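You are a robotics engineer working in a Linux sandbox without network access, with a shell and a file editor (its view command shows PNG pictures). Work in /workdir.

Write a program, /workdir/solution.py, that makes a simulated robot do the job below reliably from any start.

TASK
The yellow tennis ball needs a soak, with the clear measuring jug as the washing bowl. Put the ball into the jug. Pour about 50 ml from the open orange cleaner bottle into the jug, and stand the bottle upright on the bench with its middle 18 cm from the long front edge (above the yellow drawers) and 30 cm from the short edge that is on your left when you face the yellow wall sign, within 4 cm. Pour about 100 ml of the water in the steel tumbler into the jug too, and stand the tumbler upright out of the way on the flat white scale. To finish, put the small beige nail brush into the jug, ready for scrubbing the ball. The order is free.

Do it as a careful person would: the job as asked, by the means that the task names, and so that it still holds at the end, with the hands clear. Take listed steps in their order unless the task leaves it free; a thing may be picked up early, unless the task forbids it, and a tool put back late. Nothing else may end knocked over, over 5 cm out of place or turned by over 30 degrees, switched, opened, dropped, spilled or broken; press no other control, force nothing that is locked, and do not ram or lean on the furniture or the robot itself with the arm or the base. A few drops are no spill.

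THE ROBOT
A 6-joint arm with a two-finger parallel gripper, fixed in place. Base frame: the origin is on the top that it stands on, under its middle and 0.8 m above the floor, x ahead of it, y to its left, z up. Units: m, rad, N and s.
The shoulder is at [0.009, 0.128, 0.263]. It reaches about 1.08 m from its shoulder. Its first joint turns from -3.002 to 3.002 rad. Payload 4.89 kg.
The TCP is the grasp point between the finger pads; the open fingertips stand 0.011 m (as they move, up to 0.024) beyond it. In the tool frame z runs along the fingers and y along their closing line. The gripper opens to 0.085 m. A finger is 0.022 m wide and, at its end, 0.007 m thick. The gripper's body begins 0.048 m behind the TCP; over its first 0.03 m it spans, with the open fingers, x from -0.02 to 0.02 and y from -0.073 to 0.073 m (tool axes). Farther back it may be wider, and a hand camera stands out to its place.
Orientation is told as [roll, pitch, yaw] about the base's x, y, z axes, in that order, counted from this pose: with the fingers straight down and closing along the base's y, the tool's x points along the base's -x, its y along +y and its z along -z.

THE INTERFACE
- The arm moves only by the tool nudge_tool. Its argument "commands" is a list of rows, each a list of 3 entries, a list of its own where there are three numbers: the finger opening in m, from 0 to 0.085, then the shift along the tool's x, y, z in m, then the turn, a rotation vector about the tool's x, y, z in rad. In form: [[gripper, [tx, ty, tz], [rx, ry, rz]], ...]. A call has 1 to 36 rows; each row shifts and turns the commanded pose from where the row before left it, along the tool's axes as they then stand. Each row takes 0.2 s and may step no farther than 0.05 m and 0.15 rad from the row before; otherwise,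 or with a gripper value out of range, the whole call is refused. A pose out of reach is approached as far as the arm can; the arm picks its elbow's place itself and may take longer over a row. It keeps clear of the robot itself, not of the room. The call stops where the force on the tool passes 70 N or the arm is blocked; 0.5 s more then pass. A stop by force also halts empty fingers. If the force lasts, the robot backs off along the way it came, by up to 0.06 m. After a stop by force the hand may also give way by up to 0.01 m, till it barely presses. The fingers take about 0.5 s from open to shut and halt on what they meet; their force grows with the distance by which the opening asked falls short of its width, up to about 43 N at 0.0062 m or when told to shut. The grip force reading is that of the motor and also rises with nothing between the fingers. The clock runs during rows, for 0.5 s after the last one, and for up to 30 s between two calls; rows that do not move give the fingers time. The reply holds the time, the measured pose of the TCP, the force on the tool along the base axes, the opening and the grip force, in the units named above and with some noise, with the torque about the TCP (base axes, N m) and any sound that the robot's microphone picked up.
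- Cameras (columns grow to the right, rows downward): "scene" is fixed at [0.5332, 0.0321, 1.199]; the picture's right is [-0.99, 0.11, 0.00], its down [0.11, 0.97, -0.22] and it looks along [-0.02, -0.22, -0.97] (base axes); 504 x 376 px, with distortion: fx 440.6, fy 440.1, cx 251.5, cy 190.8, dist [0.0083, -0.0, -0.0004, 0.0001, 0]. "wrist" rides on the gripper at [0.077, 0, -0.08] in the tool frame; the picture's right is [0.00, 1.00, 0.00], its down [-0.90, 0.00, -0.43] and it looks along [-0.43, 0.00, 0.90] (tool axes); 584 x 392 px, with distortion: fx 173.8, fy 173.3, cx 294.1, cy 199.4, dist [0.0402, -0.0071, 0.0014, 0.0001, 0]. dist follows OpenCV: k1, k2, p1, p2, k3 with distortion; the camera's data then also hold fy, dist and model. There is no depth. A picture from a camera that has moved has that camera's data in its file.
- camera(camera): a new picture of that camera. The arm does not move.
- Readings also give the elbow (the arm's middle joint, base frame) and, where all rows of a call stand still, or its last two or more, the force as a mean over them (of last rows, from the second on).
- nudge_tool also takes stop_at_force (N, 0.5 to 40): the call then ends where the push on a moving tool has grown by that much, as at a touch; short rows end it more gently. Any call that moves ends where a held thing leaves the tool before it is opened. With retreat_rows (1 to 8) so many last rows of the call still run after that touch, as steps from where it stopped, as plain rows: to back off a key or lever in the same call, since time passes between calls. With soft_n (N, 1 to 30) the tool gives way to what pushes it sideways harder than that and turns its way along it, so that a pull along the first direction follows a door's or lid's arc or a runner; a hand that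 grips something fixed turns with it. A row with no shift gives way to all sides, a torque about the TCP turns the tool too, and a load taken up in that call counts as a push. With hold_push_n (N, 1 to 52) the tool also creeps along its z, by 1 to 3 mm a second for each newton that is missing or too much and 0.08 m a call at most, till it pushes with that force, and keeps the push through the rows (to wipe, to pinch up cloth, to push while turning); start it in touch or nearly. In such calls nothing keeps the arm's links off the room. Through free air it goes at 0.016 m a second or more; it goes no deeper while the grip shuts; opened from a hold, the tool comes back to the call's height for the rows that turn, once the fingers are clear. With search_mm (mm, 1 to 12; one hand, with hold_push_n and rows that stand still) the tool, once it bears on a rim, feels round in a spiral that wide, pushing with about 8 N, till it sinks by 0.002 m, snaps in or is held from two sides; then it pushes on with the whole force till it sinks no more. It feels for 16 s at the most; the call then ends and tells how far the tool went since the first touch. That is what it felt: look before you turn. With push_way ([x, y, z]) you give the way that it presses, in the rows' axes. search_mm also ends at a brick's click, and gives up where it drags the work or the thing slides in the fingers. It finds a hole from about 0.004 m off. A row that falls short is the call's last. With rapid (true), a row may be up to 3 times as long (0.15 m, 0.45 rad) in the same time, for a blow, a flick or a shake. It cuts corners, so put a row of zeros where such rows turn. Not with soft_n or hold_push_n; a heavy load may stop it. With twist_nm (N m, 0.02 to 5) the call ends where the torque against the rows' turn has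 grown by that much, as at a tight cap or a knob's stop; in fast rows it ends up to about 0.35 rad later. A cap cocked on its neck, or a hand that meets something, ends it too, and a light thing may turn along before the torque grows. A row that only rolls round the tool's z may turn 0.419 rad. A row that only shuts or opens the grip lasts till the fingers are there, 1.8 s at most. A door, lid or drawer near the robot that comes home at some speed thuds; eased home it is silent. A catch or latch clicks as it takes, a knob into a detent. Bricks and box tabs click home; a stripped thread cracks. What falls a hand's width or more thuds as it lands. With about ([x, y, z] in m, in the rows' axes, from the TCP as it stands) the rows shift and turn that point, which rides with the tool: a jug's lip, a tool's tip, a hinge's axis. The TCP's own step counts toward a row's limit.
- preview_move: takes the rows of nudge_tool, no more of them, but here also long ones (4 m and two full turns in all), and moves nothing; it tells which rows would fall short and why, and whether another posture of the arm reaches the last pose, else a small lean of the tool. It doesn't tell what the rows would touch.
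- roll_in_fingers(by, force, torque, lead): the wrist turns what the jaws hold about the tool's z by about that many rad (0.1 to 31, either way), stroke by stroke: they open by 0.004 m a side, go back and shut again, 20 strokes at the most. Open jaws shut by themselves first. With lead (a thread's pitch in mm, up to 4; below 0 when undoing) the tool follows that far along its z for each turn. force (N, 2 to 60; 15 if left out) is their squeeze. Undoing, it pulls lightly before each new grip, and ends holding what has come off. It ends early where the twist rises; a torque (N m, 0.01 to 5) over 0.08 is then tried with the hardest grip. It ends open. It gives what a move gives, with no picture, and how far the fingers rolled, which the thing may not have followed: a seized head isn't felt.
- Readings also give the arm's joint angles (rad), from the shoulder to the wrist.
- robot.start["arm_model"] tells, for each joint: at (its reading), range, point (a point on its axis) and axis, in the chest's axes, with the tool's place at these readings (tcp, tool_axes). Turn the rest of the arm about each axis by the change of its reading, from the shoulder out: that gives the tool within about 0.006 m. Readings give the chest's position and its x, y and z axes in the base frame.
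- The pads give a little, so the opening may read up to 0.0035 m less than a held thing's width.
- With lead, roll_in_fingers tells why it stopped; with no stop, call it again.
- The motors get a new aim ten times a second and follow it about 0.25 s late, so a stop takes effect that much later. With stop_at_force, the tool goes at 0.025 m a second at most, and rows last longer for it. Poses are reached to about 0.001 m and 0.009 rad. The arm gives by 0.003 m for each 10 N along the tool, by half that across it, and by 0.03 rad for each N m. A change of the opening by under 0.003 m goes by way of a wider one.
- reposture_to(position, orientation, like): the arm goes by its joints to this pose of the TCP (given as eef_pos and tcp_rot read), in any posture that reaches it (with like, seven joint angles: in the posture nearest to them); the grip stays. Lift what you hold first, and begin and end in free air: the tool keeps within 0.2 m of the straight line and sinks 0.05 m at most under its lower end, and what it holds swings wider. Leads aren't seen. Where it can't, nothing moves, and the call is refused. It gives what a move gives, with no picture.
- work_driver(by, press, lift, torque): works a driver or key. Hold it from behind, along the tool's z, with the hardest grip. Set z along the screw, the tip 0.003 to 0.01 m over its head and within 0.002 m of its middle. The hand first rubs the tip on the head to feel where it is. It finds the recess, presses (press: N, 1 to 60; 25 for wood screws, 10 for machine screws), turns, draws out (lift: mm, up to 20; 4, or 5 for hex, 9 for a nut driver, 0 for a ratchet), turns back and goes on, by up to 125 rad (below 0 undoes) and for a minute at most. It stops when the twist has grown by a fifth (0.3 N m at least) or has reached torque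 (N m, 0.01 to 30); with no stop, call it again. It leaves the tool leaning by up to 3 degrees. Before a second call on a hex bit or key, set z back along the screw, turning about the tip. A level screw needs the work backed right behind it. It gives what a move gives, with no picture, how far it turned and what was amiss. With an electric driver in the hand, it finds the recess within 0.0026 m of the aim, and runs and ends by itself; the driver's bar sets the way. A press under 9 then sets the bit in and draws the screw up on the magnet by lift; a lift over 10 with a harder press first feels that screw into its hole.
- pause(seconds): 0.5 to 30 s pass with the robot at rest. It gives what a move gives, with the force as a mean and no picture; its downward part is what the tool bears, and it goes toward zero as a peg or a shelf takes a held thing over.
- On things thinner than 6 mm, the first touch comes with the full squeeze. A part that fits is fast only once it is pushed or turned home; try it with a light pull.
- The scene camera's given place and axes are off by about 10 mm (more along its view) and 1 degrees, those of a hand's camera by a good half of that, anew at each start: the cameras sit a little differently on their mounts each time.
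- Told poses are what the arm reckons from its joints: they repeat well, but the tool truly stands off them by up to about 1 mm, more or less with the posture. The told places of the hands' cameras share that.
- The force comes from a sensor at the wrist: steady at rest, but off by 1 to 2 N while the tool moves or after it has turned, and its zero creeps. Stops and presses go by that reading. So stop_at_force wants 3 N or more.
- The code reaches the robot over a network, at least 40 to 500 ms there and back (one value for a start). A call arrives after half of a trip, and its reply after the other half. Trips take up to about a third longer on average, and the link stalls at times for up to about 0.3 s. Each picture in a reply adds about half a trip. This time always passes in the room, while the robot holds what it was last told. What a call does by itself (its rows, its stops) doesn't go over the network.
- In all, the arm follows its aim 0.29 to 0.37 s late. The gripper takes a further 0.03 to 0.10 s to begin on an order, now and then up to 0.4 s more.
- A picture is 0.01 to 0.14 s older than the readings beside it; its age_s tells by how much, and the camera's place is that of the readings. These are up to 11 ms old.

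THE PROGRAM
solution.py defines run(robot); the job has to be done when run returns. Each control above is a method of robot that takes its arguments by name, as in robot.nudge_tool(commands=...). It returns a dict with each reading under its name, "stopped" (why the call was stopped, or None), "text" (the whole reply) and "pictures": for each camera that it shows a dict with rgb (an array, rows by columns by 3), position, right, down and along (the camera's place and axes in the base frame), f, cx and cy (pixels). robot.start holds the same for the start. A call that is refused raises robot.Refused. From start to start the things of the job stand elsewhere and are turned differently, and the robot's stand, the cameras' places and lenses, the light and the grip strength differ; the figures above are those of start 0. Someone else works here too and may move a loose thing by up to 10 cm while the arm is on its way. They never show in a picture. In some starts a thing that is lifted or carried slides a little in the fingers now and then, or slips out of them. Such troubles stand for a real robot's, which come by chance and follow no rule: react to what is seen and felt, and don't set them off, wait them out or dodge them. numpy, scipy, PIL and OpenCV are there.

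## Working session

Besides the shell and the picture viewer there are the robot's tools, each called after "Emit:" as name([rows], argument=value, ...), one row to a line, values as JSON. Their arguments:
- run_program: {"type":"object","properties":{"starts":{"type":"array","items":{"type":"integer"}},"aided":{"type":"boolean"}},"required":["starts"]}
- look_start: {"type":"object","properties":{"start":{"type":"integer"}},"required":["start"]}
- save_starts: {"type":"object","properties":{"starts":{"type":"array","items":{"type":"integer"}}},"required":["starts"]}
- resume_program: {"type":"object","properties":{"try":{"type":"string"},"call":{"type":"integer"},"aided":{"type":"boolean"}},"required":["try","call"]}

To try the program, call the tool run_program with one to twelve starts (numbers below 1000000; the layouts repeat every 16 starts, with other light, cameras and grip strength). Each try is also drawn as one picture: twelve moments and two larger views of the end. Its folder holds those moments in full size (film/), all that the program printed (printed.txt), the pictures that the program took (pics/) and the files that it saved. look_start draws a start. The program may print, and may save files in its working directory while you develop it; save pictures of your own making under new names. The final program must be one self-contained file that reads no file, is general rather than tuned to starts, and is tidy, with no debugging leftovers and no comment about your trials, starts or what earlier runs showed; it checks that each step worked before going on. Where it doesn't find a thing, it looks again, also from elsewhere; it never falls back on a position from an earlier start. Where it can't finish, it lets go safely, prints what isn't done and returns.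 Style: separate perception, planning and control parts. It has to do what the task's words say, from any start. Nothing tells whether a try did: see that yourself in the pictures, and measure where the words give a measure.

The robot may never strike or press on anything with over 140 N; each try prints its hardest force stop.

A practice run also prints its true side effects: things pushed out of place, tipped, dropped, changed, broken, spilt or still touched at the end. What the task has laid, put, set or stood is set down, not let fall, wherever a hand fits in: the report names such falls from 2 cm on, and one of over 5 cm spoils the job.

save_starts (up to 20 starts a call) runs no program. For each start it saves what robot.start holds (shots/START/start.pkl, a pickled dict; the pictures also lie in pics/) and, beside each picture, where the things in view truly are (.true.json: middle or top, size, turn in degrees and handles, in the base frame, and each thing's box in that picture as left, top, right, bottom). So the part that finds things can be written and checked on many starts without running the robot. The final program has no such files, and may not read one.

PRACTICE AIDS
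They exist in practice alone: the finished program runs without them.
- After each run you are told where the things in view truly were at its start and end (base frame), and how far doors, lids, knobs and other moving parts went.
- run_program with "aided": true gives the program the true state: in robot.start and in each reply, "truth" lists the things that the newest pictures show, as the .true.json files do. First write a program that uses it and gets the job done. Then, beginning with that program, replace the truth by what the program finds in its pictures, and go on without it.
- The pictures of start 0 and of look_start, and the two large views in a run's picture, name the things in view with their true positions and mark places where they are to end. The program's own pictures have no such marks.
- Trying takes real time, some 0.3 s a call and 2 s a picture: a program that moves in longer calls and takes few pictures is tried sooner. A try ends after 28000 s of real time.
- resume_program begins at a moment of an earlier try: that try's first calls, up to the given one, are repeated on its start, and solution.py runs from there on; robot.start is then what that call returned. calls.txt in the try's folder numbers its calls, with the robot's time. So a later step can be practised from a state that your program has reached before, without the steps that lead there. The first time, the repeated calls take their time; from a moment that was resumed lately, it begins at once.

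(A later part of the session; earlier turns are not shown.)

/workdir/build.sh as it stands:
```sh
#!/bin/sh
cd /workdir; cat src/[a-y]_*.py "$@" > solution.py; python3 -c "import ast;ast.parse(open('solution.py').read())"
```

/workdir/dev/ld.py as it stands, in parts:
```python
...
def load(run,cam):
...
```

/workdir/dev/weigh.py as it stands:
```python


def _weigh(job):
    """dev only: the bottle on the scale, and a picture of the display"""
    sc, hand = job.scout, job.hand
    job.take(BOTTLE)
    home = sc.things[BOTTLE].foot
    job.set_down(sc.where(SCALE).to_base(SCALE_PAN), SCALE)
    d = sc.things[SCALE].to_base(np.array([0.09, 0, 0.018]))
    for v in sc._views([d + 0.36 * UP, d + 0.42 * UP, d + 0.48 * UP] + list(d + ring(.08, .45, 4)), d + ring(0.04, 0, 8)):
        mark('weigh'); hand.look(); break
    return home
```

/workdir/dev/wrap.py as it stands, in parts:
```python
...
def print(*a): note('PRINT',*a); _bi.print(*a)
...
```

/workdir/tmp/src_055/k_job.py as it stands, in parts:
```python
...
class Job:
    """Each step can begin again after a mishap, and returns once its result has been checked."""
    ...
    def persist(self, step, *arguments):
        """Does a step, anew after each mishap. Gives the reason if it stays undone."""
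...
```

```bash
cd /workdir && cat src/k_job.py
```

```text
# ======================================================================================
# The job: its steps
# ======================================================================================

BOTTLE_FROM_LEFT, BOTTLE_FROM_FRONT = 0.30, 0.18
NEAR_GOAL = 0.027
TRIES, NEW_GRIPS = 8, 3


class Job:
    """Each step can begin again after a mishap, and returns once its result has been checked."""

    def __init__(self, robot):
        self.hand = Hand(robot, Kinematics(robot.start))
        self.scout = Scout(self.hand)
        self.accounts = {dose: Account(dose) for dose in (CLEANER, WATER)}
        self.first_grip = None  # how the load lay in the fingers when it was taken
        self.new_grips = Counter()

    @property
    def planner(self):
        return self.scout.planner

    # ---- taking and letting go ---------------------------------------------------------

    def take(self, kind):
        hand = self.hand
        if hand.holds(kind):
            return
        self.put_back()
        if kind is BRUSH and self.planner.is_cramped(self.scout.where(kind), hand.pose):
            with suppress(NoRoom):
                self.slide_clear(kind)
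        grasp, approach, opening = self.planner.grasp(self.scout.where(kind), hand.pose)
        hand.opening = opening
        hand.travel(grasp.shifted(approach[0]), self.planner)
        try:
            self.close_in(kind, grasp, approach)
        except Mishap:
            hand.set_opening(opening)
            hand.move(grasp.shifted(approach[0]), GENTLE)
            raise
        hand.load = Load.taken(self.scout.things[kind], hand.pose)
        self.track(standing=True)
        self.first_grip = hand.load
        self.scout.room.forget(kind)
        hand.move(hand.pose.shifted(0.02 * UP), CREEP)
        hand.move(hand.pose.shifted((LIFT - 0.02) * UP), GENTLE)

    def close_in(self, kind, grasp, approach):
        """Goes in step by step, aiming anew by a picture at each, and shuts the fingers."""
        hand, grip, first = self.hand, GRIPS[kind], self.scout.things[kind]
        for shift in approach[1:] + [np.zeros(3)]:
            self.scout.watch(kind)
            thing = self.scout.things[kind]
            aim = replace(grasp, position=thing.to_base(first.to_own(grasp.position)),
                          heading=grasp.heading + thing.yaw - first.yaw)
            if hand.move(aim.shifted(shift), GENTLE, touch=7):
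                if np.linalg.norm(hand.position - aim.position) > 0.007:
                    self.scout.in_doubt.add(kind)
                    self.planner.shunned.append(aim)
                    raise Mishap(f"the hand touched something on its way to the {kind.name}")
                hand.move(hand.pose.shifted(0.1 * approach[-1]), CREEP)
        hand.set_opening(grip.squeeze)
        if not grip.widths[0] < hand.width < grip.widths[1]:
            self.scout.in_doubt.add(kind)
            raise Mishap(f"the fingers missed the {kind.name}")

    def slide_clear(self, kind):
        """Presses the shut fingertips on a low thing, and slides it to where there is room."""
        hand, first = self.hand, self.scout.where(kind)
        shift = self.planner.way_out(first, hand.pose)
        pose, clear = self.planner.slide(first, shift, hand.pose)
        hand.opening = 0.0
        hand.travel(pose.shifted(clear), self.planner)
        for share in (0.5, 0.25, 0.08):
            self.scout.watch(kind)
            aim = pose.shifted(self.scout.things[kind].foot - first.foot)
            if hand.move(aim.shifted(share * clear), GENTLE, touch=7):
                break
        else:
            hand.move(aim.shifted(-0.005 * UP), FEEL, touch=4)
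        if hand.position[2] < aim.position[2] + 0.005:
            hand.move(hand.pose.shifted(-0.002 * UP), FEEL)
            hand.move(hand.pose.shifted(shift), CREEP, touch=15)
        else:
            self.planner.shunned.append(aim)
        self.scout.lose(kind, hand.position)
        hand.move(hand.pose.shifted(0.01 * UP), CREEP)
        hand.move(hand.pose.shifted(clear), GENTLE)

    def track(self, view=None, standing=False):
        """Sees how a held vessel lies in the fingers. Gives how much is in it, if that shows."""
        hand = self.hand
        for dose in (CLEANER, WATER):
            if hand.holds(dose.vessel) and not hand.barely_holds():
                load, amount = dose.in_hand(view or hand.look(), hand.load, standing)
                hand.load = load or hand.load.out_of_sight()
                return amount
        return None

    def ask_new_grip(self, reason):
        """Has the load taken anew, unless that has been done often enough."""
        kind = self.hand.load.kind
        if self.new_grips[kind] < NEW_GRIPS or self.hand.barely_holds():
            self.new_grips[kind] += 1
            raise Sagged(reason)

    def check_grip(self):
        load, first = self.hand.load, self.first_grip
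        if first.upright_lean < (GRIPS[load.kind].stances[0].lean - 3) * DEG:
            self.ask_new_grip(f"the {load.kind.name} has to be turned before it can be poured")
        if (load.slack or np.linalg.norm(load.grasp_point - first.grasp_point) > 0.012
                or abs(load.upright_lean - first.upright_lean) > 12 * DEG):
            self.ask_new_grip(f"the {load.kind.name} has slid in the fingers")

    def set_down(self, goal, support=None):
        """Lowers the held thing until it is felt to stand, and lets go of it."""
        hand, kind = self.hand, self.hand.load.kind
        pose, clear = self.planner.set_down(hand.load, goal, hand.pose, support)
        place = pose.to_base(hand.load.foot)
        hand.travel(pose.shifted(LIFT * UP), self.planner)
        for height in (0.09, 0.05, 0.04):
            self.track()
            pose = hand.load.standing(place, pose.heading)
            hand.move(pose.shifted((height + hand.load.slack) * UP), GENTLE)
        if self.feel_down(pose) > 0.04 + hand.load.slack:
            self.scout.in_doubt.update([support] if support else [])
            raise Blocked(f"the {kind.name} was not felt to stand", pose)
        hand.load = None
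        hand.set_opening(GRIPS[kind].opening)
        self.scout.note(Thing(kind, place, pose.heading))
        hand.move(hand.pose.shifted(clear), GENTLE)

    def feel_down(self, pose):
        """How far above a pose the load comes to bear twice in a row; endless if it does not."""
        last = math.inf
        for _ in range(6):
            if not self.hand.move(pose.shifted(-0.03 * UP), FEEL, touch=3.5):
                break
            above = self.hand.position[2] - pose.position[2]
            if abs(above - last) < 0.004:
                return above
            last = above
        return math.inf

    def put_back(self):
        """Frees the hand by standing what it holds where that was taken from."""
        if self.hand.load:
            self.set_down(self.scout.things[self.hand.load.kind].foot, None)

    # ---- pouring -----------------------------------------------------------------------

    def tilt(self, pour, tilt, pace=GENTLE):
        self.hand.follow(pour.path(self.hand.load, self.hand.pose, tilt), pace)

    def stop_at(self, pour, tilt):
        """The view at a tilt, and a list of the amount that it shows, if it shows one."""
        self.tilt(pour, tilt * DEG)
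        view = self.hand.look()
        amount = self.track(view)
        return view, [] if amount is None else [amount]

    def lead_in(self, pour):
        """Tilts to just short of pouring, with an eye on grip and jug. Gives the amounts seen."""
        scout, dose = self.scout, pour.dose
        amounts, sightings = [], 0
        for tilt in dose.way_down:
            view, amount = self.stop_at(pour, tilt)
            amounts += amount
            self.check_grip()
            sightings += scout.watch(JUG, view)
            pour.jug = scout.things[JUG]
        if not sightings and not scout.false_alarms[JUG]:
            scout.in_doubt.add(JUG)
            raise Mishap("the jug is out of sight")
        if not amounts:
            self.ask_new_grip(f"the {dose.liquid} does not show in the {dose.vessel.name}")
        return amounts

    def let_run(self, pour, tilt):
        """Keeps the vessel at a tilt, even if it sags in the grip, while the liquid runs out."""
        hand = self.hand
        self.tilt(pour, tilt - 8 * DEG)
        self.track()
        self.check_grip()
        self.tilt(pour, tilt, CREEP)
        for seconds in pour.dose.waits:
            if hand.load.tilt(hand.axes) < tilt - 0.5 * DEG:
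                self.tilt(pour, tilt, CREEP)
            hand.wait(seconds)
            self.track()

    def gauge(self, pour):
        """The amounts that the vessel shows after a go; none if they do not agree."""
        for _ in range(2):
            self.tilt(pour, pour.dose.way_back[0] * DEG)
            self.hand.wait(3)
            amounts = [amount for tilt in pour.dose.way_back
                       for amount in self.stop_at(pour, tilt)[1]]
            if len(amounts) > 1 and np.median(np.abs(amounts - np.median(amounts))) < 7:
                return amounts
        return []

    def measure_out(self, pour):
        """Pours, gauges what is left, and tops up until the dose is out."""
        hand, dose, account = self.hand, pour.dose, self.accounts[pour.dose]
        account.before_go(self.lead_in(pour))
        while account.poured < dose.amount - dose.tolerance:
            self.let_run(pour, account.next_tilt())
            steepest = hand.axes
            amounts = self.gauge(pour)
            account.after_go(hand.load.tilt(steepest), amounts)
            if not amounts:
                self.ask_new_grip(f"the {dose.liquid} cannot be gauged")

    # ---- the steps ---------------------------------------------------------------------

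    def pour(self, dose):
        hand = self.hand
        self.scout.where(JUG)
        self.take(dose.vessel)
        self.track()
        self.check_grip()
        pour = Pour.plan(self.planner, dose, hand.load, self.scout.where(JUG), hand.pose)
        hand.travel(pour.pose(hand.load, 0).shifted(0.04 * UP), self.planner)
        self.track()
        self.check_grip()
        hand.move(pour.pose(hand.load, 0), GENTLE)
        try:
            self.measure_out(pour)
        finally:
            if hand.load:
                self.tilt(pour, 0)
        account = self.accounts[dose]
        print(f"Poured about {account.poured:.0f} ml of {dose.liquid}, as "
              + ("gauged." if account.gauged else "reckoned from the tilt alone."))
        if account.poured > dose.amount + 3 * dose.tolerance:
            raise Failure(f"too much {dose.liquid} ran out")

    def goal_of(self, kind):
        """Where a vessel is to stand, and the thing that it stands on."""
        if kind is BOTTLE:
            return self.scout.bench.point(BOTTLE_FROM_LEFT, BOTTLE_FROM_FRONT), None
        return self.scout.where(SCALE).to_base(SCALE_PAN), SCALE

    def at_goal(self, kind):
        return (not self.hand.holds(kind)
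                and distance(self.scout.where(kind).foot, self.goal_of(kind)[0]) < NEAR_GOAL)

    def stand(self, kind):
        scout, support = self.scout, self.goal_of(kind)[1]
        if not self.at_goal(kind):
            self.take(kind)
            if support:
                scout.visit(support, 0.35)
            self.set_down(*self.goal_of(kind))
        view = scout.visit(kind, 0.45).view
        if support:
            scout.watch(support, view)
        if not self.at_goal(kind):
            raise Mishap(f"the {kind.name} stands off its place")

    def see_cleaner(self):
        if not self.scout.shows_in_jug(cleaner_likeness, 0.005):
            raise Failure("no cleaner shows in the jug")

    def put_in_jug(self, kind):
        hand, scout = self.hand, self.scout
        if kind in scout.in_doubt and scout.shows_in_jug(kind.likeness, 0.06):
            return
        self.take(kind)
        pose = self.planner.release(hand.load, scout.where(JUG), hand.pose)
        hand.travel(pose.shifted(0.12 * UP), self.planner)
        for height in (0.06, 0.0):
            before = scout.things[JUG].foot
            scout.watch(JUG)
            pose = pose.shifted(scout.things[JUG].foot - before)
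            if hand.move(pose.shifted(height * UP), GENTLE, touch=4):
                break
        if hand.position[2] > pose.position[2] + 0.015:
            hand.move(pose.shifted(0.12 * UP), GENTLE)
            scout.in_doubt.add(JUG)
            raise Sagged(f"the {kind.name} did not go into the jug's mouth")
        hand.load = None
        hand.set_opening(0.072 if kind is BALL else 0.048, 3)
        scout.lose(kind, pose.position)
        hand.move(pose.shifted(0.12 * UP), GENTLE)
        if not scout.shows_in_jug(kind.likeness, 0.06):
            raise Mishap(f"the {kind.name} does not show in the jug")

    # ---- the whole ---------------------------------------------------------------------

    def recover(self, mishap):
        """Gets the hand into free air again."""
        hand = self.hand
        if isinstance(mishap, Slipped):
            hand.set_opening(GRIPS[mishap.kind].opening)
            self.scout.lose(mishap.kind, hand.position)
        if isinstance(mishap, Blocked) and self.planner:
            self.planner.shunned.append(mishap.goal)
        if isinstance(mishap, (Slipped, Blocked, Sagged)):
            hand.move(hand.pose.raised_to(0.3), GENTLE)
            hand.wait(2)
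        if isinstance(mishap, Sagged):
            self.put_back()

    def persist(self, step, *arguments):
        """Does a step, anew after each mishap. Gives the reason if it stays undone."""
        self.scout.false_alarms.clear()
        mishap = None
        for _ in range(TRIES):
            try:
                if mishap:
                    self.recover(mishap)
                step(*arguments)
                return None
            except Mishap as new_mishap:
                mishap = new_mishap
                print(f"Trying again, since {mishap}.")
            except Failure as failure:
                return failure
        return mishap

    def run(self):
        failure = self.persist(self.scout.survey)
        if failure:
            print(f"Nothing is done, since {failure}.")
            return
        steps = (("pour the cleaner", self.pour, CLEANER),
                 ("stand the bottle", self.stand, BOTTLE),
                 ("see the cleaner in the jug", self.see_cleaner),
                 ("pour the water", self.pour, WATER),
                 ("stand the tumbler", self.stand, TUMBLER),
                 ("put the ball in", self.put_in_jug, BALL),
                 ("put the brush in", self.put_in_jug, BRUSH),
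                 ("stand the bottle", self.stand, BOTTLE),
                 ("stand the tumbler", self.stand, TUMBLER),
                 ("free the hand", self.put_back))
        outcomes = {name: self.persist(*step) for name, *step in steps}
        for name, failure in outcomes.items():
            if failure:
                print(f"Not done: {name}, since {failure}.")
        if not any(outcomes.values()):
            print("The job is done.")


def run(robot):
    Job(robot).run()
```

```bash
cd /workdir && head -8 runs/055_start157/calls.txt | cut -c1-220; sed -n 340,420p runs/055_start157/calls.txt | cut -c1-160; ls runs/055_start157 ; ls runs/055_start157/pics | head; cat dev/disp.py; cat src/j_scout.py
```

```text
1 0.1 s camera
2 2.2 s nudge_tool
3 2.3 s camera
4 3.3 s camera
5 8.3 s nudge_tool
6 8.4 s camera
7 11.4 s nudge_tool
8 11.5 s camera
340 646.5 s camera
341 649.5 s nudge_tool
342 651.5 s pause
343 651.6 s camera
344 654.3 s pause
345 654.3 s camera
346 657.5 s pause
347 657.5 s camera
348 662.6 s nudge_tool
349 666.2 s pause
350 666.3 s camera
351 668.3 s nudge_tool
352 668.4 s camera
353 670.6 s nudge_tool
354 670.7 s camera
355 675.9 s nudge_tool
356 676.1 s camera
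357 679.1 s nudge_tool
358 681.1 s pause
359 681.2 s camera
360 683.8 s pause
361 683.9 s camera
362 687.0 s pause
363 687.1 s camera
364 692.0 s nudge_tool
365 695.5 s pause
366 695.6 s camera
367 697.9 s nudge_tool
368 698.0 s camera
369 700.2 s nudge_tool
370 700.3 s camera
371 704.4 s nudge_tool
372 704.5 s camera
373 706.4 s nudge_tool
374 711.6 s nudge_tool
375 711.7 s camera
376 715.5 s nudge_tool
377 715.6 s camera
378 718.6 s nudge_tool
379 718.6 s camera
380 721.0 s nudge_tool
381 721.1 s camera
382 722.9 s nudge_tool
383 728.7 s nudge_tool
384 730.6 s nudge_tool
385 732.0 s nudge_tool
386 733.7 s nudge_tool
387 738.5 s nudge_tool
388 738.6 s camera
389 741.2 s nudge_tool
390 741.3 s camera
391 746.0 s nudge_tool
392 746.1 s camera
393 749.6 s nudge_tool
394 749.7 s camera
395 752.9 s nudge_tool
396 752.9 s camera
397 755.9 s nudge_tool
398 756.0 s camera
399 758.9 s nudge_tool
400 761.1 s nudge_tool
401 764.2 s nudge_tool
402 768.1 s nudge_tool
403 771.1 s nudge_tool
404 771.2 s camera
405 775.1 s nudge_tool
406 775.2 s camera
407 779.1 s nudge_tool
408 780.7 s nudge_tool
409 781.6 s nudge_tool
410 782.6 s nudge_tool
411 786.1 s nudge_tool
412 786.1 s camera
413 788.2 s nudge_tool
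414 788.2 s camera
415 791.9 s nudge_tool
416 792.0 s camera
417 795.5 s nudge_tool
418 795.6 s camera
419 798.8 s nudge_tool
420 798.9 s camera
calls.txt
film
film.png
pics
printed.txt
solution.py
000_scene.json
000_scene.png
000_wrist.json
000_wrist.png
001_wrist.json
001_wrist.png
003_wrist.json
003_wrist.png
004_wrist.json
004_wrist.png
exec(open('/workdir/dev/ld.py').read())
# rectified scale displays: the last picture that shows it, and all pictures tagged 'weigh'
ims=[];names=[]
for r in sys.argv[1:]:
    V,b=loadlog(r); C=pickle.load(open(f'/workdir/runs/{r}/cal.pkl','rb'))
    if len(C)>3: sc=Thing(SCALE,*C[3])
    else: sc=truething([v.truth for v in V if 'kitchen scale pan' in v.truth][-1],SCALE)
    y,x=np.meshgrid(np.arange(-.05,.05,.0007),np.arange(.065,.11,.0007)); P=sc.to_base(np.dstack([x,y,0*x+.018]))
    ok=[k for k,v in enumerate(V) if v.sees(P).mean()>.97 and v.depth(P).mean()<.55 and v.position[2]>.2]
    for k in [k for k in ok if V[k].tag=='weigh']+ok[-1:]:
        im=V[k].sample(V[k].rgb,P); ims.append(np.pad(im*200/np.percentile(im,90),((18,0),(0,4),(0,0)))); names.append('%s %s'%(r.replace('_start','/'),'bot' if V[k].tag=='weigh' else k))
save(ims,8,names=names)


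# ======================================================================================
# The job: looking around
# ======================================================================================

KINDS = (BOTTLE, JUG, TUMBLER, SCALE, BALL, BRUSH)
LEAST_MATCH = 0.25
SAME_PLACE = 0.008
# Camera spots: along the bench from the arm, inward from the front edge, and high.
SURVEY_SPOTS = ((0.25, 0.48, 0.5), (0.52, 0.5, 0.55), (0.78, 0.42, 0.48), (0.85, 0.17, 0.45),
                (0.75, -0.1, 0.48), (0.55, 0.18, 0.55), (0.5, -0.14, 0.5), (0.25, -0.1, 0.5),
                (0.27, 0.18, 0.47))


class Scout:
    """Takes the hand's camera round, and keeps track of where everything is."""

    def __init__(self, hand):
        self.hand, self.kinematics = hand, hand.kinematics
        self.bench = self.room = self.planner = None
        self.things = {}  # where each thing was last known to be
        self.in_doubt = set(KINDS)
        self.false_alarms = Counter()  # how often each was doubted, and found where it had been

    def survey(self):
        """Finds the bench, the camera's mount, the things and the clutter."""
        views, front, offset = self._first_look()
        left = np.cross(front, UP)
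        self.bench = Bench(offset * front + (BENCH_LENGTH - 0.1) * left, front)
        self._map(np.full(self.bench.cells(MAP_STEP).shape[:2], TALLEST_CLUTTER / 1.1), views[0])
        for shift in (np.zeros(3), 0.07 * left + 0.04 * UP, 0.07 * front - 0.05 * left):
            views += self._tour(shift)
            try:
                rough = find_bench(views, front, offset)
                calibrate_mount(self.hand.camera, views, rough)
                self.bench = find_bench(views, rough.front, rough.corner @ rough.front)
                break
            except Failure as failure:
                print(f"Looking again, since {failure}.")
        else:
            raise Failure("the bench could not be measured")
        colours = [Colours(view, self.bench) for view in views]
        for kind in KINDS:
            self._search(kind, colours)
        self._map(clutter_heights(colours, self.bench, MAP_STEP), views[0])

    def _first_look(self):
        """Views from high above the start, turning until the front edge is in sight."""
        hand = self.hand
        views = [hand.look()]
        wrist = -self.kinematics.hand_length * UP
        place, heading = at_height(hand.pose.to_base(wrist), 0.68), hand.pose.heading
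        for spin in (0, 0.8, 1.6, 2.4):
            hand.move(Pose.putting(wrist, place, heading + spin, CAMERA_PITCH), FREE, pivot=wrist)
            views.append(hand.look())
            with suppress(Failure):
                return views, *find_front_edge(views)
        raise Failure("the bench's front edge is not in sight")

    def _map(self, heights, view):
        self.room = Room(self.bench, heights, self.things.values())
        self.planner = Planner(self.kinematics, self.room, view.in_tool)

    def _tour(self, shift):
        """Views of the whole bench."""
        bench, pivot = self.bench, self.kinematics.pivot
        spots = [bench.point(bench.from_left(pivot) - along, inward) + z * UP + shift
                 for along, inward, z in SURVEY_SPOTS]
        cells = bench.cells(0.05).reshape(-1, 3)
        reach = np.linalg.norm((cells - pivot)[:, :2], axis=1)
        return list(self._views(spots, cells[(reach > 0.15) & (reach < 1.25)]))

    def _views(self, spots, targets):
        """Views of the target points from those of the camera spots that are in reach."""
        hand = self.hand
        view = hand.look()
        for spot in spots:
            with suppress(NoRoom, Blocked):
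                hand.travel(self.planner.look(spot, targets, view, hand.pose, hand.load),
                            self.planner)
                yield hand.look()

    def _search(self, kind, colours):
        if not colours:
            return
        thing = find_thing(kind, colours, self.bench.cells(0.01))
        scale = self.things.get(SCALE)
        if kind in GRIPS and scale and (np.abs(scale.to_own(thing.foot)[:2]) < 0.08).all():
            thing = Finder(kind, colours).refine(
                replace(thing, foot=at_height(thing.foot, SCALE_SIZE[2])))
        if (thing.match or 0) > LEAST_MATCH:
            self.note(thing)

    def note(self, thing):
        self.things[thing.kind] = thing
        self.in_doubt.discard(thing.kind)
        self.room.note(thing)

    def lose(self, kind, place):
        """Notes that a thing has left the hand somewhere above a place."""
        self.things[kind] = Thing(kind, at_height(place, 0))
        self.in_doubt.add(kind)

    def where(self, kind):
        """A thing where it stands. One in doubt is looked for nearby, then all over the bench."""
        if kind not in self.in_doubt:
            return self.things[kind]
        last = self.things.get(kind)
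        for attempt in range(0 if last else 1, 3):
            if attempt == 0:
                targets = np.vstack([ring(0.15, z, 8) for z in (0, 0.1)])
                views = self._views(last.foot + ring(0.15, 0.47, 5), last.foot + targets)
            else:
                views = self._tour(0.06 * level(attempt * math.pi))
            self._search(kind, [Colours(view, self.bench) for view in views])
            if kind not in self.in_doubt:
                if last and distance(last.foot, self.things[kind].foot) < SAME_PLACE:
                    self.false_alarms[kind] += 1
                return self.things[kind]
        raise Failure(f"the {kind.name} is not to be seen")

    def watch(self, kind, view=None):
        """Follows a thing by a new picture, and tells whether enough of it is in sight for that.

        It is a mishap if it is not where it was.
        """
        thing = self.things[kind]
        finder = Finder(kind, [Colours(view or self.hand.look(), self.bench)],
                        filled_jug_likeness if kind is JUG else None)
        seen = finder.refine(thing)
        if seen.match is None:
            return False
        rival = finder.search(thing.foot + grid((-0.12, -0.12), (0.12, 0.12), 0.01), 1)
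        leeway = 1 + self.false_alarms[kind]
        if (seen.match < max(kind.faintest, 0.6 * (rival.match or 0)) / leeway
                or distance(seen.foot, thing.foot) > SAME_PLACE * leeway):
            self.in_doubt.add(kind)
            raise Mishap(f"the {kind.name} does not show where it was")
        self.note(replace(seen, foot=(thing.foot + seen.foot) / 2,
                          yaw=thing.yaw + (seen.yaw - thing.yaw) / 3))
        return True

    def visit(self, kind, height):
        """Looks at a thing from above, or from beside that where a load would hide it."""
        foot, hand = self.where(kind).foot, self.hand
        spots = sorted(foot + ring(0.18 if hand.load else 0.06, height + 0.05, 6),
                       key=lambda spot: distance(spot, hand.position))
        spots = spots if hand.load else [foot + height * UP] + spots
        for view in self._views(spots, foot + ring(0.1, 0.05, 12)):
            if self.watch(kind, view):
                return Colours(view, self.bench)
        raise NoRoom(f"there is no room to look at the {kind.name}")

    def shows_in_jug(self, likeness, z):
        colours = self.visit(JUG, 0.4)
        return area_in_jug(self.things[JUG], colours, likeness, z) > 6e-4
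```

```bash
cd /workdir && cat > dev/xr.py <<'EOF'


def run(robot):
    """dev only: weighs the bottle in a resumed try"""
    job = Job(robot)
    print(job.persist(job.scout.survey))
    print(job.persist(_weigh, job))
EOF
python3 - <<'EOF'
import glob,json,numpy as np
for s in range(148,158):
    d=f'/workdir/runs/055_start{s}'
    gx=0.927 if s%16 in (2,8,10) else 0.977
    t={int(l.split()[0]):float(l.split()[1]) for l in open(d+'/calls.txt')}
    out=[]
    for f in sorted(glob.glob(d+'/pics/*_wrist.json'),key=lambda f:int(f.split('/')[-1].split('_')[0])):
        n=int(f.split('/')[-1].split('_')[0]); p=np.array(json.load(open(f))['position'])
        if n>40 and np.hypot(p[0]-gx,p[1]+.042)<.075 and p[2]>.43: out.append((n,t.get(n),p.round(2).tolist()))
    print(s,out)
EOF
./build.sh dev/weigh.py dev/xr.py dev/wrap.py
```

```text
148 [(193, 372.7, [0.98, -0.04, 0.45]), (194, 372.8, [0.98, -0.04, 0.45]), (333, None, [0.98, -0.04, 0.45]), (334, None, [0.98, -0.04, 0.45])]
149 [(253, 473.2, [0.98, -0.04, 0.45]), (254, 473.2, [0.98, -0.04, 0.45]), (392, None, [0.98, -0.04, 0.45]), (393, None, [0.98, -0.04, 0.45])]
150 [(247, 446.9, [0.98, -0.05, 0.45]), (248, 452.0, [0.98, -0.05, 0.45]), (409, None, [0.97, -0.04, 0.45]), (410, None, [0.97, -0.04, 0.45])]
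151 [(224, 451.9, [0.98, -0.04, 0.45]), (225, 452.1, [0.98, -0.04, 0.45]), (355, None, [0.92, -0.02, 0.47]), (383, None, [0.98, -0.04, 0.45]), (384, None, [0.98, -0.04, 0.45])]
152 [(161, 303.1, [0.93, -0.04, 0.45]), (162, 306.4, [0.93, -0.04, 0.45]), (302, None, [0.93, -0.05, 0.45]), (303, None, [0.93, -0.05, 0.45])]
153 [(355, 710.1, [0.98, -0.04, 0.45]), (356, 712.4, [0.98, -0.04, 0.45]), (591, None, [0.98, -0.04, 0.45]), (592, None, [0.98, -0.04, 0.45])]
154 [(405, 739.3, [0.93, -0.04, 0.45]), (406, 741.5, [0.93, -0.04, 0.45]), (541, None, [0.93, -0.04, 0.45]), (542, None, [0.93, -0.04, 0.45])]
155 [(73, 181.9, [0.91, -0.06, 0.47]), (278, 560.6, [0.98, -0.04, 0.45]), (279, 562.6, [0.98, -0.04, 0.45]), (416, None, [0.98, -0.04, 0.45]), (417, None, [0.98, -0.04, 0.45])]
156 [(225, 494.1, [0.98, -0.04, 0.45]), (226, 494.4, [0.98, -0.04, 0.45]), (363, None, [0.98, -0.04, 0.45]), (364, None, [0.98, -0.04, 0.45])]
157 [(355, 675.9, [0.98, -0.04, 0.45]), (356, 676.1, [0.98, -0.04, 0.45]), (695, None, [0.98, -0.04, 0.45]), (696, None, [0.98, -0.04, 0.45])]
```

```bash
cd /workdir && python3 - <<'EOF'
import glob,json,numpy as np
for s in range(148,158):
    d=f'/workdir/runs/055_start{s}'
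    gx=0.927 if s%16 in (2,8,10) else 0.977
    cams=[(int(l.split()[0]),float(l.split()[1])) for l in open(d+'/calls.txt') if 'camera' in l]
    fs=sorted(glob.glob(d+'/pics/*_wrist.json'),key=lambda f:int(f.split('/')[-1].split('_')[0]))[1:]
    out=[]
    for f,c in zip(fs,cams):
        p=np.array(json.load(open(f))['position'])
        if c[0]>40 and np.hypot(p[0]-gx,p[1]+.042)<.02 and p[2]>.43: out.append(c)
    print(s,len(fs),len(cams),out)
EOF
```

```text
148 125 125 [(163, 316.4), (164, 316.7), (292, 560.0), (293, 560.3)]
149 144 144 [(216, 408.0), (217, 408.2), (346, 655.8), (347, 656.1)]
150 160 160 [(212, 386.2), (213, 386.4), (365, 662.4), (366, 662.6)]
151 146 146 [(190, 387.4), (191, 387.8), (338, 702.2), (339, 702.6)]
152 112 112 [(133, 252.1), (134, 252.3), (262, 497.7), (263, 498.0)]
153 225 225 [(310, 620.7), (311, 621.1), (536, 1073.3), (537, 1073.7)]
154 200 200 [(358, 655.8), (359, 656.1), (488, 904.8), (489, 905.0)]
155 156 156 [(240, 495.2), (241, 495.5), (370, 734.9), (371, 735.1)]
156 138 138 [(191, 424.3), (192, 424.9), (320, 708.4), (321, 709.0)]
157 265 265 [(312, 592.5), (313, 592.8), (639, 1185.4), (640, 1185.6)]
```

Emit:
resume_program(try="055_start157", call=312)

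```text
start 157: the program ran to its end; ended at 719 s after 57 calls; force stops 0; side effects: none; picture: runs/056_start157/film.png
truly, at the start (base frame, m): tennis ball middle [0.6, 0.064, 0.033], turned 138.0 degrees; measuring jug middle [0.755, -0.047, 0.073], turned -93.0 degrees; cleaner bottle middle [0.6, -0.08, 0.124], turned 90.0 degrees; cleaning bench top top [0.58, -0.24, 0.0], turned 90.0 degrees; steel tumbler middle [0.298, -0.11, 0.053], turned -107.0 degrees; kitchen scale pan top [0.4, -0.518, 0.018], turned -180.0 degrees; nail brush middle [0.43, 0.078, 0.017], turned 47.0 degrees
truly, at the end (base frame, m): tennis ball middle [0.6, 0.064, 0.033], turned 138.0 degrees; measuring jug middle [0.755, -0.047, 0.073], turned -93.0 degrees; cleaner bottle middle [0.4, -0.514, 0.142], turned -32.0 degrees; cleaning bench top top [0.58, -0.24, 0.0], turned 90.0 degrees; steel tumbler middle [0.298, -0.11, 0.053], turned -107.0 degrees; kitchen scale pan top [0.4, -0.518, 0.018], turned -180.0 degrees; nail brush middle [0.43, 0.078, 0.017], turned 47.0 degrees; short two and a half kilo dumbbell middle [0.28, -0.26, 0.059], turned -180.0 degrees; kitchen scale tare button middle [0.345, -0.414, 0.019], slid to -0.0 (shut 0.0, open 0.002); kitchen scale middle [0.4, -0.5, 0.009], turned -180.0 degrees; short five kilo dumbbell middle [0.52, -0.26, 0.073], turned -180.0 degrees; dial middle [0.08, -0.53, 0.048], turned to 0.0 degrees (shut 0.0, open 355.0); kitchen timer middle [0.08, -0.53, 0.017], turned -180.0 degrees; bench wipes pack lid middle [0.029, -0.245, 0.055], turned to -0.0 degrees (shut 0.0, open 150.0); wipes pack middle [0.03, -0.245, 0.024], turned 180.0 degrees
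truly, parts that move: kitchen scale tare button slides from 0 (shut) to 2 (open) mm: -0 at the start, -0 to -0 on the way, -0 at the end; bench wipes pack lid turns from 0 (shut) to 150 (open) degrees: -0 at the start, -0 to -0 on the way, -0 at the end; middle bench drawer slides from 0 (shut) to 360 (open) mm: 0 at the start, 0 to 0 on the way, 0 at the end; left bench drawer slides from 0 (shut) to 360 (open) mm: 0 at the start, 0 to 0 on the way, 0 at the end; dial turns from 0 (shut) to 355 (open) degrees: 0 at the start, 0 to 0 on the way, 0 at the end; spray bottle trigger turns from 0 (shut) to 20 (open) degrees: -0 at the start, -0 to -0 on the way, -0 at the end
None
None
```

```bash
cd /workdir; ls -dt runs/* | head -2
```

```text
runs/056_start157
runs/055_start157
```

```bash
cd /workdir && cp solution.py tmp/weigh_probe.py && cp tmp/final_055.py solution.py && cmp solution.py runs/055_start157/solution.py && echo restored; python3 dev/disp.py 056_start157; sed -n '/^class Account/,/^class [A-Z]/p' src/*.py | head -90; cat dev/replay2.py; ls -la --time-style=full-iso runs/056_start157 runs/056_start157/pics | head -30
```

```text
restored
class Account:
    """Keeps count of what has run out of a vessel, and tells how far to tilt it for the rest."""

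    GOES = 8

    def __init__(self, dose):
        self.dose = dose
        self.full = self.left = self.aim = dose.usual_fill
        self.gauged = False  # whether the pictures have shown what is left
        self.goes = 0
        self.surplus = 0.0  # how much more stays in the vessel than its tilt lets expect

    @property
    def poured(self):
        return self.full - self.left

    def left_after(self, tilt):
        spare = self.left - self.dose.keeps(tilt) - self.surplus
        return self.left - self.dose.share * max(spare, 0)

    def before_go(self, amounts):
        """Enters the amounts that the pictures of a new grip show, if there are any."""
        self.gauged = bool(amounts)
        self.left = np.median(amounts + [self.left])
        if not self.goes:
            self.full = self.left

    def next_tilt(self):
        dose = self.dose
        if self.goes == self.GOES:
            raise Failure(f"too little {dose.liquid} runs out")
        self.goes += 1
        reserve = dose.reserve * min(1 - self.poured / dose.amount, 1) ** 2
        self.aim = self.full - dose.amount + reserve
        return min(np.linspace(*dose.tilts, 200) * DEG,
                   key=lambda tilt: abs(self.left_after(tilt) - self.aim))

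    def after_go(self, tilt, amounts):
        """Enters what the pictures show after a tilt. Without them, the go has met its aim."""
        self.gauged = bool(amounts)
        expected = self.left_after(tilt)
        if amounts:
            self.left = np.median(amounts + [expected])
            # A miss is put down partly to chance, the more so where little of the rest runs out.
            self.surplus += (self.left - expected) / math.sqrt(self.dose.share)
        else:
            self.left = min(self.aim, expected)


class Pour:
"""per grip of a plain run: slants, leans and gauge readings"""
exec(open('/workdir/dev/replay.py').read().split("if __name__")[0])
def series(r):
    pics,cam=calibrated(r); V=[View(p,cam,.061) for p in pics[13:]]
    P=[Pose.from_axes(v.hand_position,v.hand_axes) for v in V]; out=[]; L=None
    for k,(v,p) in enumerate(zip(V,P)):
        if k+1<len(P) and p.lean>55*DEG and abs(p.position[2]-.148)<.004 and P[k+1].position[2]>.2 and P[k+1].lean>45*DEG:
            L=nominal(v,.003 if p.lean<59.5*DEG else .002); st=True; out.append([]); low=False
        elif L is None: continue
        else: st=False
        low|=p.lean<10*DEG
        if low and p.lean>40*DEG: L=None; continue
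        v.clear&=v.uncovered(L.hulls(),10); N,a=bottle_in_hand(v,L,st); L=N or L
        out[-1].append(dict(n=pics[13+k]['n'],lean=p.lean/DEG,head=p.heading/DEG,tilt=L.tilt(v.hand_axes)/DEG,up=L.upright_lean/DEG,slant=neck_slant(L,v.in_tool)/DEG,z=L.grasp_point[2]*1e3,a=a,load=(L.foot,L.axes),lost=N is None))
    return V[0].in_tool,out
if __name__=='__main__':
  for r in sys.argv[1:]:
    f=f'/workdir/tmp/se_{r}.pkl'
    if not os.path.exists(f): pickle.dump(series(r),open(f,'wb'))
    c,out=pickle.load(open(f,'rb')); print(r[-3:],'cam',(c*1e3).round())
    for g in out:
        s='  grip l%.0f h%.0f s%.0f:'%(g[0]['lean'],g[0]['head'],g[0]['slant']); i=0
        while i<len(g):
            go=g[i]['tilt']>90; j=i
            while j<len(g) and (g[j]['tilt']>90)==go: j+=1
            h=[x for x in g[i:j] if x['tilt']>80]
            if go: s+=' GO%.1f'%np.median([x['tilt'] for x in h[-5:]])
            elif h: A=[x['a'] for x in h if x['a']]; s+=' (u%.1f s%.0f z%.0f %s)'%(h[-1]['up'],h[-1]['slant'],h[-1]['z'],'%.0f/%d'%(np.median(A),len(A)) if A else '--')
            i=j
        print(s)
runs/056_start157:
total 17004
drwxr-xr-x   4 agent agent     4096 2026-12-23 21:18:30.408021303 +0000 .
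drwxr-xr-x 193 agent agent     4096 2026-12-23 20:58:57.707971840 +0000 ..
-rw-r--r--   1 agent agent      393 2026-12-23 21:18:04.695681408 +0000 cal.pkl
-rw-r--r--   1 agent agent     7598 1970-01-01 00:00:00.000000000 +0000 calls.txt
drwxr-xr-x   2 agent agent     4096 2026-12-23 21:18:30.400021302 +0000 film
-rw-r--r--   1 agent agent  1436690 1970-01-01 00:00:00.000000000 +0000 film.png
-rw-r--r--   1 agent agent 15822665 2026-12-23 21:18:04.692020218 +0000 log.pkl
-rw-r--r--   1 agent agent     1499 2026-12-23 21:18:04.695573618 +0000 notes.txt
drwxr-xr-x   2 agent agent     4096 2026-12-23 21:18:04.680209617 +0000 pics
-rw-r--r--   1 agent agent       10 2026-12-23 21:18:04.688020218 +0000 printed.txt
-rw-r--r--   1 agent agent   110690 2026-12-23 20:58:57.712970503 +0000 solution.py

runs/056_start157/pics:
total 6748
drwxr-xr-x 2 agent agent   4096 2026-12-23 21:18:04.680209617 +0000 .
drwxr-xr-x 4 agent agent   4096 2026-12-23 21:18:30.408021303 +0000 ..
-rw-r--r-- 1 agent agent    276 1970-01-01 00:00:00.000000000 +0000 356_wrist.json
-rw-r--r-- 1 agent agent 280143 1970-01-01 00:00:00.000000000 +0000 356_wrist.png
-rw-r--r-- 1 agent agent    275 1970-01-01 00:00:00.000000000 +0000 357_wrist.json
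-rw-r--r-- 1 agent agent 275245 1970-01-01 00:00:00.000000000 +0000 357_wrist.png
-rw-r--r-- 1 agent agent    278 1970-01-01 00:00:00.000000000 +0000 359_wrist.json
-rw-r--r-- 1 agent agent 278268 1970-01-01 00:00:00.000000000 +0000 359_wrist.png
-rw-r--r-- 1 agent agent    278 1970-01-01 00:00:00.000000000 +0000 360_wrist.json
-rw-r--r-- 1 agent agent 275998 1970-01-01 00:00:00.000000000 +0000 360_wrist.png
-rw-r--r-- 1 agent agent    280 1970-01-01 00:00:00.000000000 +0000 363_wrist.json
-rw-r--r-- 1 agent agent 300710 1970-01-01 00:00:00.000000000 +0000 363_wrist.png
-rw-r--r-- 1 agent agent    281 1970-01-01 00:00:00.000000000 +0000 366_wrist.json
-rw-r--r-- 1 agent agent 291530 1970-01-01 00:00:00.000000000 +0000 366_wrist.png
```

View /workdir/tmp/a.png

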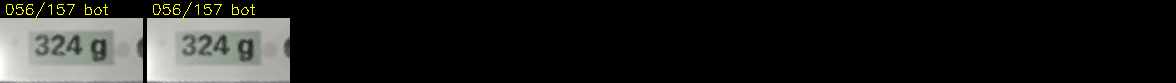

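```bash
cd /workdir && nproc && for s in 148 149 150 151 152 153 154 155 156 157; do (OMP_NUM_THREADS=1 OPENBLAS_NUM_THREADS=1 timeout 100 python3 dev/replay2.py 055_start$s > tmp/rp_$s.txt 2>&1 &) ; done; sleep 2; while pgrep -f dev/replay2.py >/dev/null; do sleep 1; done; cat tmp/rp_1{48,49,50,51,52,53,54,55,56,57}.txt; grep -n -A14 "^CLEANER" src/*.py; grep -n -A8 "^def bottle_keeps" src/*.py; cat dev/weights.py | head -30
```

```text
2
src/g_plan.py:496:CLEANER = Dose("cleaner", 50, 4, BOTTLE, np.array([BOTTLE_MOUTH, 0, BOTTLE_LIP]), bottle_in_hand,
src/g_plan.py-497-               bottle_keeps, 0.3, 386, 30, (90, 102), (50, 56, 62, 76, 82, 83, 84, 85, 86),
src/g_plan.py-498-               (78, 83, 84, 85, 86, 87), (1.5, 2, 3, 4, 6, 8))
src/g_plan.py-499-WATER = Dose("water", 100, 7, TUMBLER, TUMBLER_LIP, tumbler_in_hand,
src/g_plan.py-500-             tumbler_keeps, 1.0, 155, 0, (45, 80), (10, 24, 34), (36, 30, 24), (1.5, 1.5, 2))
src/g_plan.py-501-
src/g_plan.py-502-
src/g_plan.py-503-class Account:
src/g_plan.py-504-    """Keeps count of what has run out of a vessel, and tells how far to tilt it for the rest."""
src/g_plan.py-505-
src/g_plan.py-506-    GOES = 8
src/g_plan.py-507-
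src/g_plan.py-508-    def __init__(self, dose):
src/g_plan.py-509-        self.dose = dose
src/g_plan.py-510-        self.full = self.left = self.aim = dose.usual_fill
src/g_plan.py:469:def bottle_keeps(tilt):
src/g_plan.py-470-    return 379 - 29 * (tilt / DEG - 92)
src/g_plan.py-471-
src/g_plan.py-472-
src/g_plan.py-473-def tumbler_keeps(tilt):
src/g_plan.py-474-    return water_under(TUMBLER_HEIGHT - tumbler_bore(TUMBLER_HEIGHT) * math.tan(tilt), tilt) + 6
src/g_plan.py-475-
src/g_plan.py-476-
src/g_plan.py-477-@dataclass(frozen=True, eq=False)
W.update({'032_start47':305,'032_start34':264,'032_start40':299,'032_start45':334,'032_start44':337,'032_start15':299,'032_start13':331,'032_start18':337})
```

```bash
cd /workdir && rm -f tmp/se_055_*.pkl; (nohup sh -c 'for s in 157 154 156 149 152 155 153 148 150 151; do OMP_NUM_THREADS=1 OPENBLAS_NUM_THREADS=1 nice python3 dev/replay2.py 055_start$s > tmp/rp_$s.txt 2>&1; done' >/dev/null 2>&1 &); cp tmp/weigh_probe.py solution.py
```

```text
(no output)
```

Emit:
resume_program(try="055_start154", call=358)

```text
start 154: the program ran to its end; ended at 784 s after 57 calls; force stops 0; side effects: none; picture: runs/057_start154/film.png
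truly, at the start (base frame, m): tennis ball middle [0.601, 0.072, 0.033], turned -172.0 degrees; measuring jug middle [0.72, -0.035, 0.073], turned 90.0 degrees; cleaner bottle middle [0.55, -0.08, 0.124], turned 90.0 degrees; cleaning bench top top [0.53, -0.24, 0.0], turned 90.0 degrees; steel tumbler middle [0.344, 0.062, 0.053], turned 74.0 degrees; kitchen scale pan top [0.35, -0.518, 0.018], turned -180.0 degrees; nail brush middle [0.457, -0.098, 0.017], turned -86.0 degrees; short five kilo dumbbell middle [0.47, -0.26, 0.073], turned -180.0 degrees; spray bottle trigger middle [0.67, -0.483, 0.225], turned to -0.0 degrees (shut 0.0, open 20.0); drawn wet wipe middle [0.693, -0.226, 0.013], its own corners [[0.71, -0.233, 0.0], [0.684, -0.197, 0.001], [0.708, -0.276, 0.002], [0.747, -0.239, 0.0]], 19% lying open
truly, at the end (base frame, m): tennis ball middle [0.601, 0.072, 0.033], turned -172.0 degrees; measuring jug middle [0.72, -0.035, 0.073], turned 90.0 degrees; cleaner bottle middle [0.35, -0.515, 0.142], turned 138.0 degrees; cleaning bench top top [0.53, -0.24, 0.0], turned 90.0 degrees; steel tumbler middle [0.344, 0.062, 0.053], turned 74.0 degrees; nail brush middle [0.457, -0.098, 0.017], turned -86.0 degrees; short two and a half kilo dumbbell middle [0.23, -0.26, 0.059], turned -180.0 degrees; kitchen scale tare button middle [0.295, -0.414, 0.019], slid to -0.0 (shut 0.0, open 0.002); short five kilo dumbbell middle [0.47, -0.26, 0.073], turned -180.0 degrees; kitchen scale middle [0.35, -0.5, 0.009], turned -180.0 degrees; dial middle [0.03, -0.53, 0.048], turned to 0.0 degrees (shut 0.0, open 355.0); spray bottle trigger middle [0.67, -0.483, 0.225], turned to -0.0 degrees (shut 0.0, open 20.0); bench wipes pack lid middle [-0.021, -0.245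, 0.055], turned to -0.0 degrees (shut 0.0, open 150.0); kitchen timer middle [0.03, -0.53, 0.017], turned -180.0 degrees; wipes pack middle [-0.02, -0.245, 0.024], turned -180.0 degrees
truly, parts that move: spray bottle trigger turns from 0 (shut) to 20 (open) degrees: -0 at the start, -0 to -0 on the way, -0 at the end; kitchen scale tare button slides from 0 (shut) to 2 (open) mm: -0 at the start, -0 to -0 on the way, -0 at the end; middle bench drawer slides from 0 (shut) to 360 (open) mm: 0 at the start, 0 to 0 on the way, 0 at the end; left bench drawer slides from 0 (shut) to 360 (open) mm: 0 at the start, 0 to 0 on the way, 0 at the end; dial turns from 0 (shut) to 355 (open) degrees: 0 at the start, 0 to 0 on the way, 0 at the end; bench wipes pack lid turns from 0 (shut) to 150 (open) degrees: -0 at the start, -0 to -0 on the way, -0 at the end
None
None
```

```bash
cd /workdir && cp tmp/final_055.py solution.py && echo restored; cat tmp/rp_1{48,49,50,51,52,53,54,55,56,57}.txt; python3 dev/disp.py 057_start154
```

```text
restored
148 cam [ 79.   1. -89.]
  grip l58 h200 s41: (u58.3 s41 z148 390/6) GO94.1 (u58.1 s41 z148 376/6) GO95.2 (u58.1 s41 z148 353/6) GO95.1 (u58.0 s40 z148 338/5)
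149 cam [ 88.  -7. -89.]
  grip l61 h-63 s38: (u55.2 s26 z148 --)
  grip l64 h247 s43: (u64.1 s43 z147 387/6) GO94.3 (u63.9 s43 z147 372/6) GO95.0 (u63.7 s42 z147 348/6) GO94.4 (u63.5 s42 z147 339/5)
150 cam [ 80.  -1. -80.]
  grip l61 h210 s44: (u58.9 s39 z148 385/6) GO94.4 (u58.7 s38 z148 366/6) GO94.8 (u58.4 s37 z148 348/6) GO94.5 (u58.2 s37 z148 343/6) GO94.2 (u57.8 s36 z149 334/5)
151 cam [ 68.  -4. -78.]
  grip l58 h183 s48: (u56.9 s45 z149 383/6) GO94.1 (u56.8 s45 z149 365/6) GO94.4 (u57.9 s45 z150 275/2) GO91.4 (u57.4 s44 z150 --) GO97.7 (u57.4 s44 z149 277/4) GO90.4 (u57.1 s43 z149 --) GO96.8 (u55.8 s41 z149 296/4)
152 cam [ 77.   5. -77.]
  grip l61 h102 s43: (u56.4 s33 z149 380/6) GO94.7 (u56.2 s33 z149 348/6) GO94.1 (u56.1 s32 z149 333/5)
153 cam [ 74.  -3. -80.]
  grip l58 h269 s44: (u50.8 s25 z148 --)
  grip l58 h-85 s44: (u46.6 s12 z153 --)
  grip l58 h262 s43: (u57.8 s40 z150 385/6) GO94.3 (u57.7 s40 z150 367/6) GO94.7 (u57.5 s39 z150 350/6) GO94.5 (u57.4 s39 z150 340/6) GO93.8 (u57.3 s38 z150 338/5)
154 cam [ 78.  -4. -81.]
  grip l61 h269 s45: (u52.8 s26 z148 --)
  grip l58 h-59 s40: (u50.3 s21 z148 --)
  grip l58 h-58 s39: (u51.0 s23 z148 --)
  grip l58 h-58 s40: (u51.0 s24 z148 --) GO95.0 (u50.8 s23 z148 --) GO95.3 (u50.6 s22 z148 --) GO94.6 (u50.5 s22 z148 --)
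155 cam [ 72.   3. -73.]
  grip l58 h107 s42:
  grip l58 h-46 s43: (u57.7 s42 z148 386/6) GO94.4 (u57.6 s42 z148 360/6) GO94.2 (u57.3 s41 z149 348/6) GO94.1 (u57.1 s40 z149 339/5)
156 cam [ 76.   5. -85.]
  grip l58 h268 s43: (u58.6 s43 z147 392/6) GO94.1 (u58.6 s43 z147 373/6) GO94.3 (u58.5 s43 z147 357/6) GO94.8 (u58.3 s43 z147 345/6) GO93.8 (u58.3 s43 z147 331/5)
157 cam [ 74.   2. -73.]
  grip l61 h88 s45: (u59.9 s31 z159 375/6) GO94.9 (u55.8 s23 z159 338/2)
  grip l61 h-48 s47:
  grip l61 h-48 s46:
  grip l61 h-50 s46:
  grip l61 h-47 s46: (u61.3 s46 z148 350/5) GO92.7 (u61.3 s46 z148 346/6) GO93.4 (u61.2 s46 z148 321/4)
```

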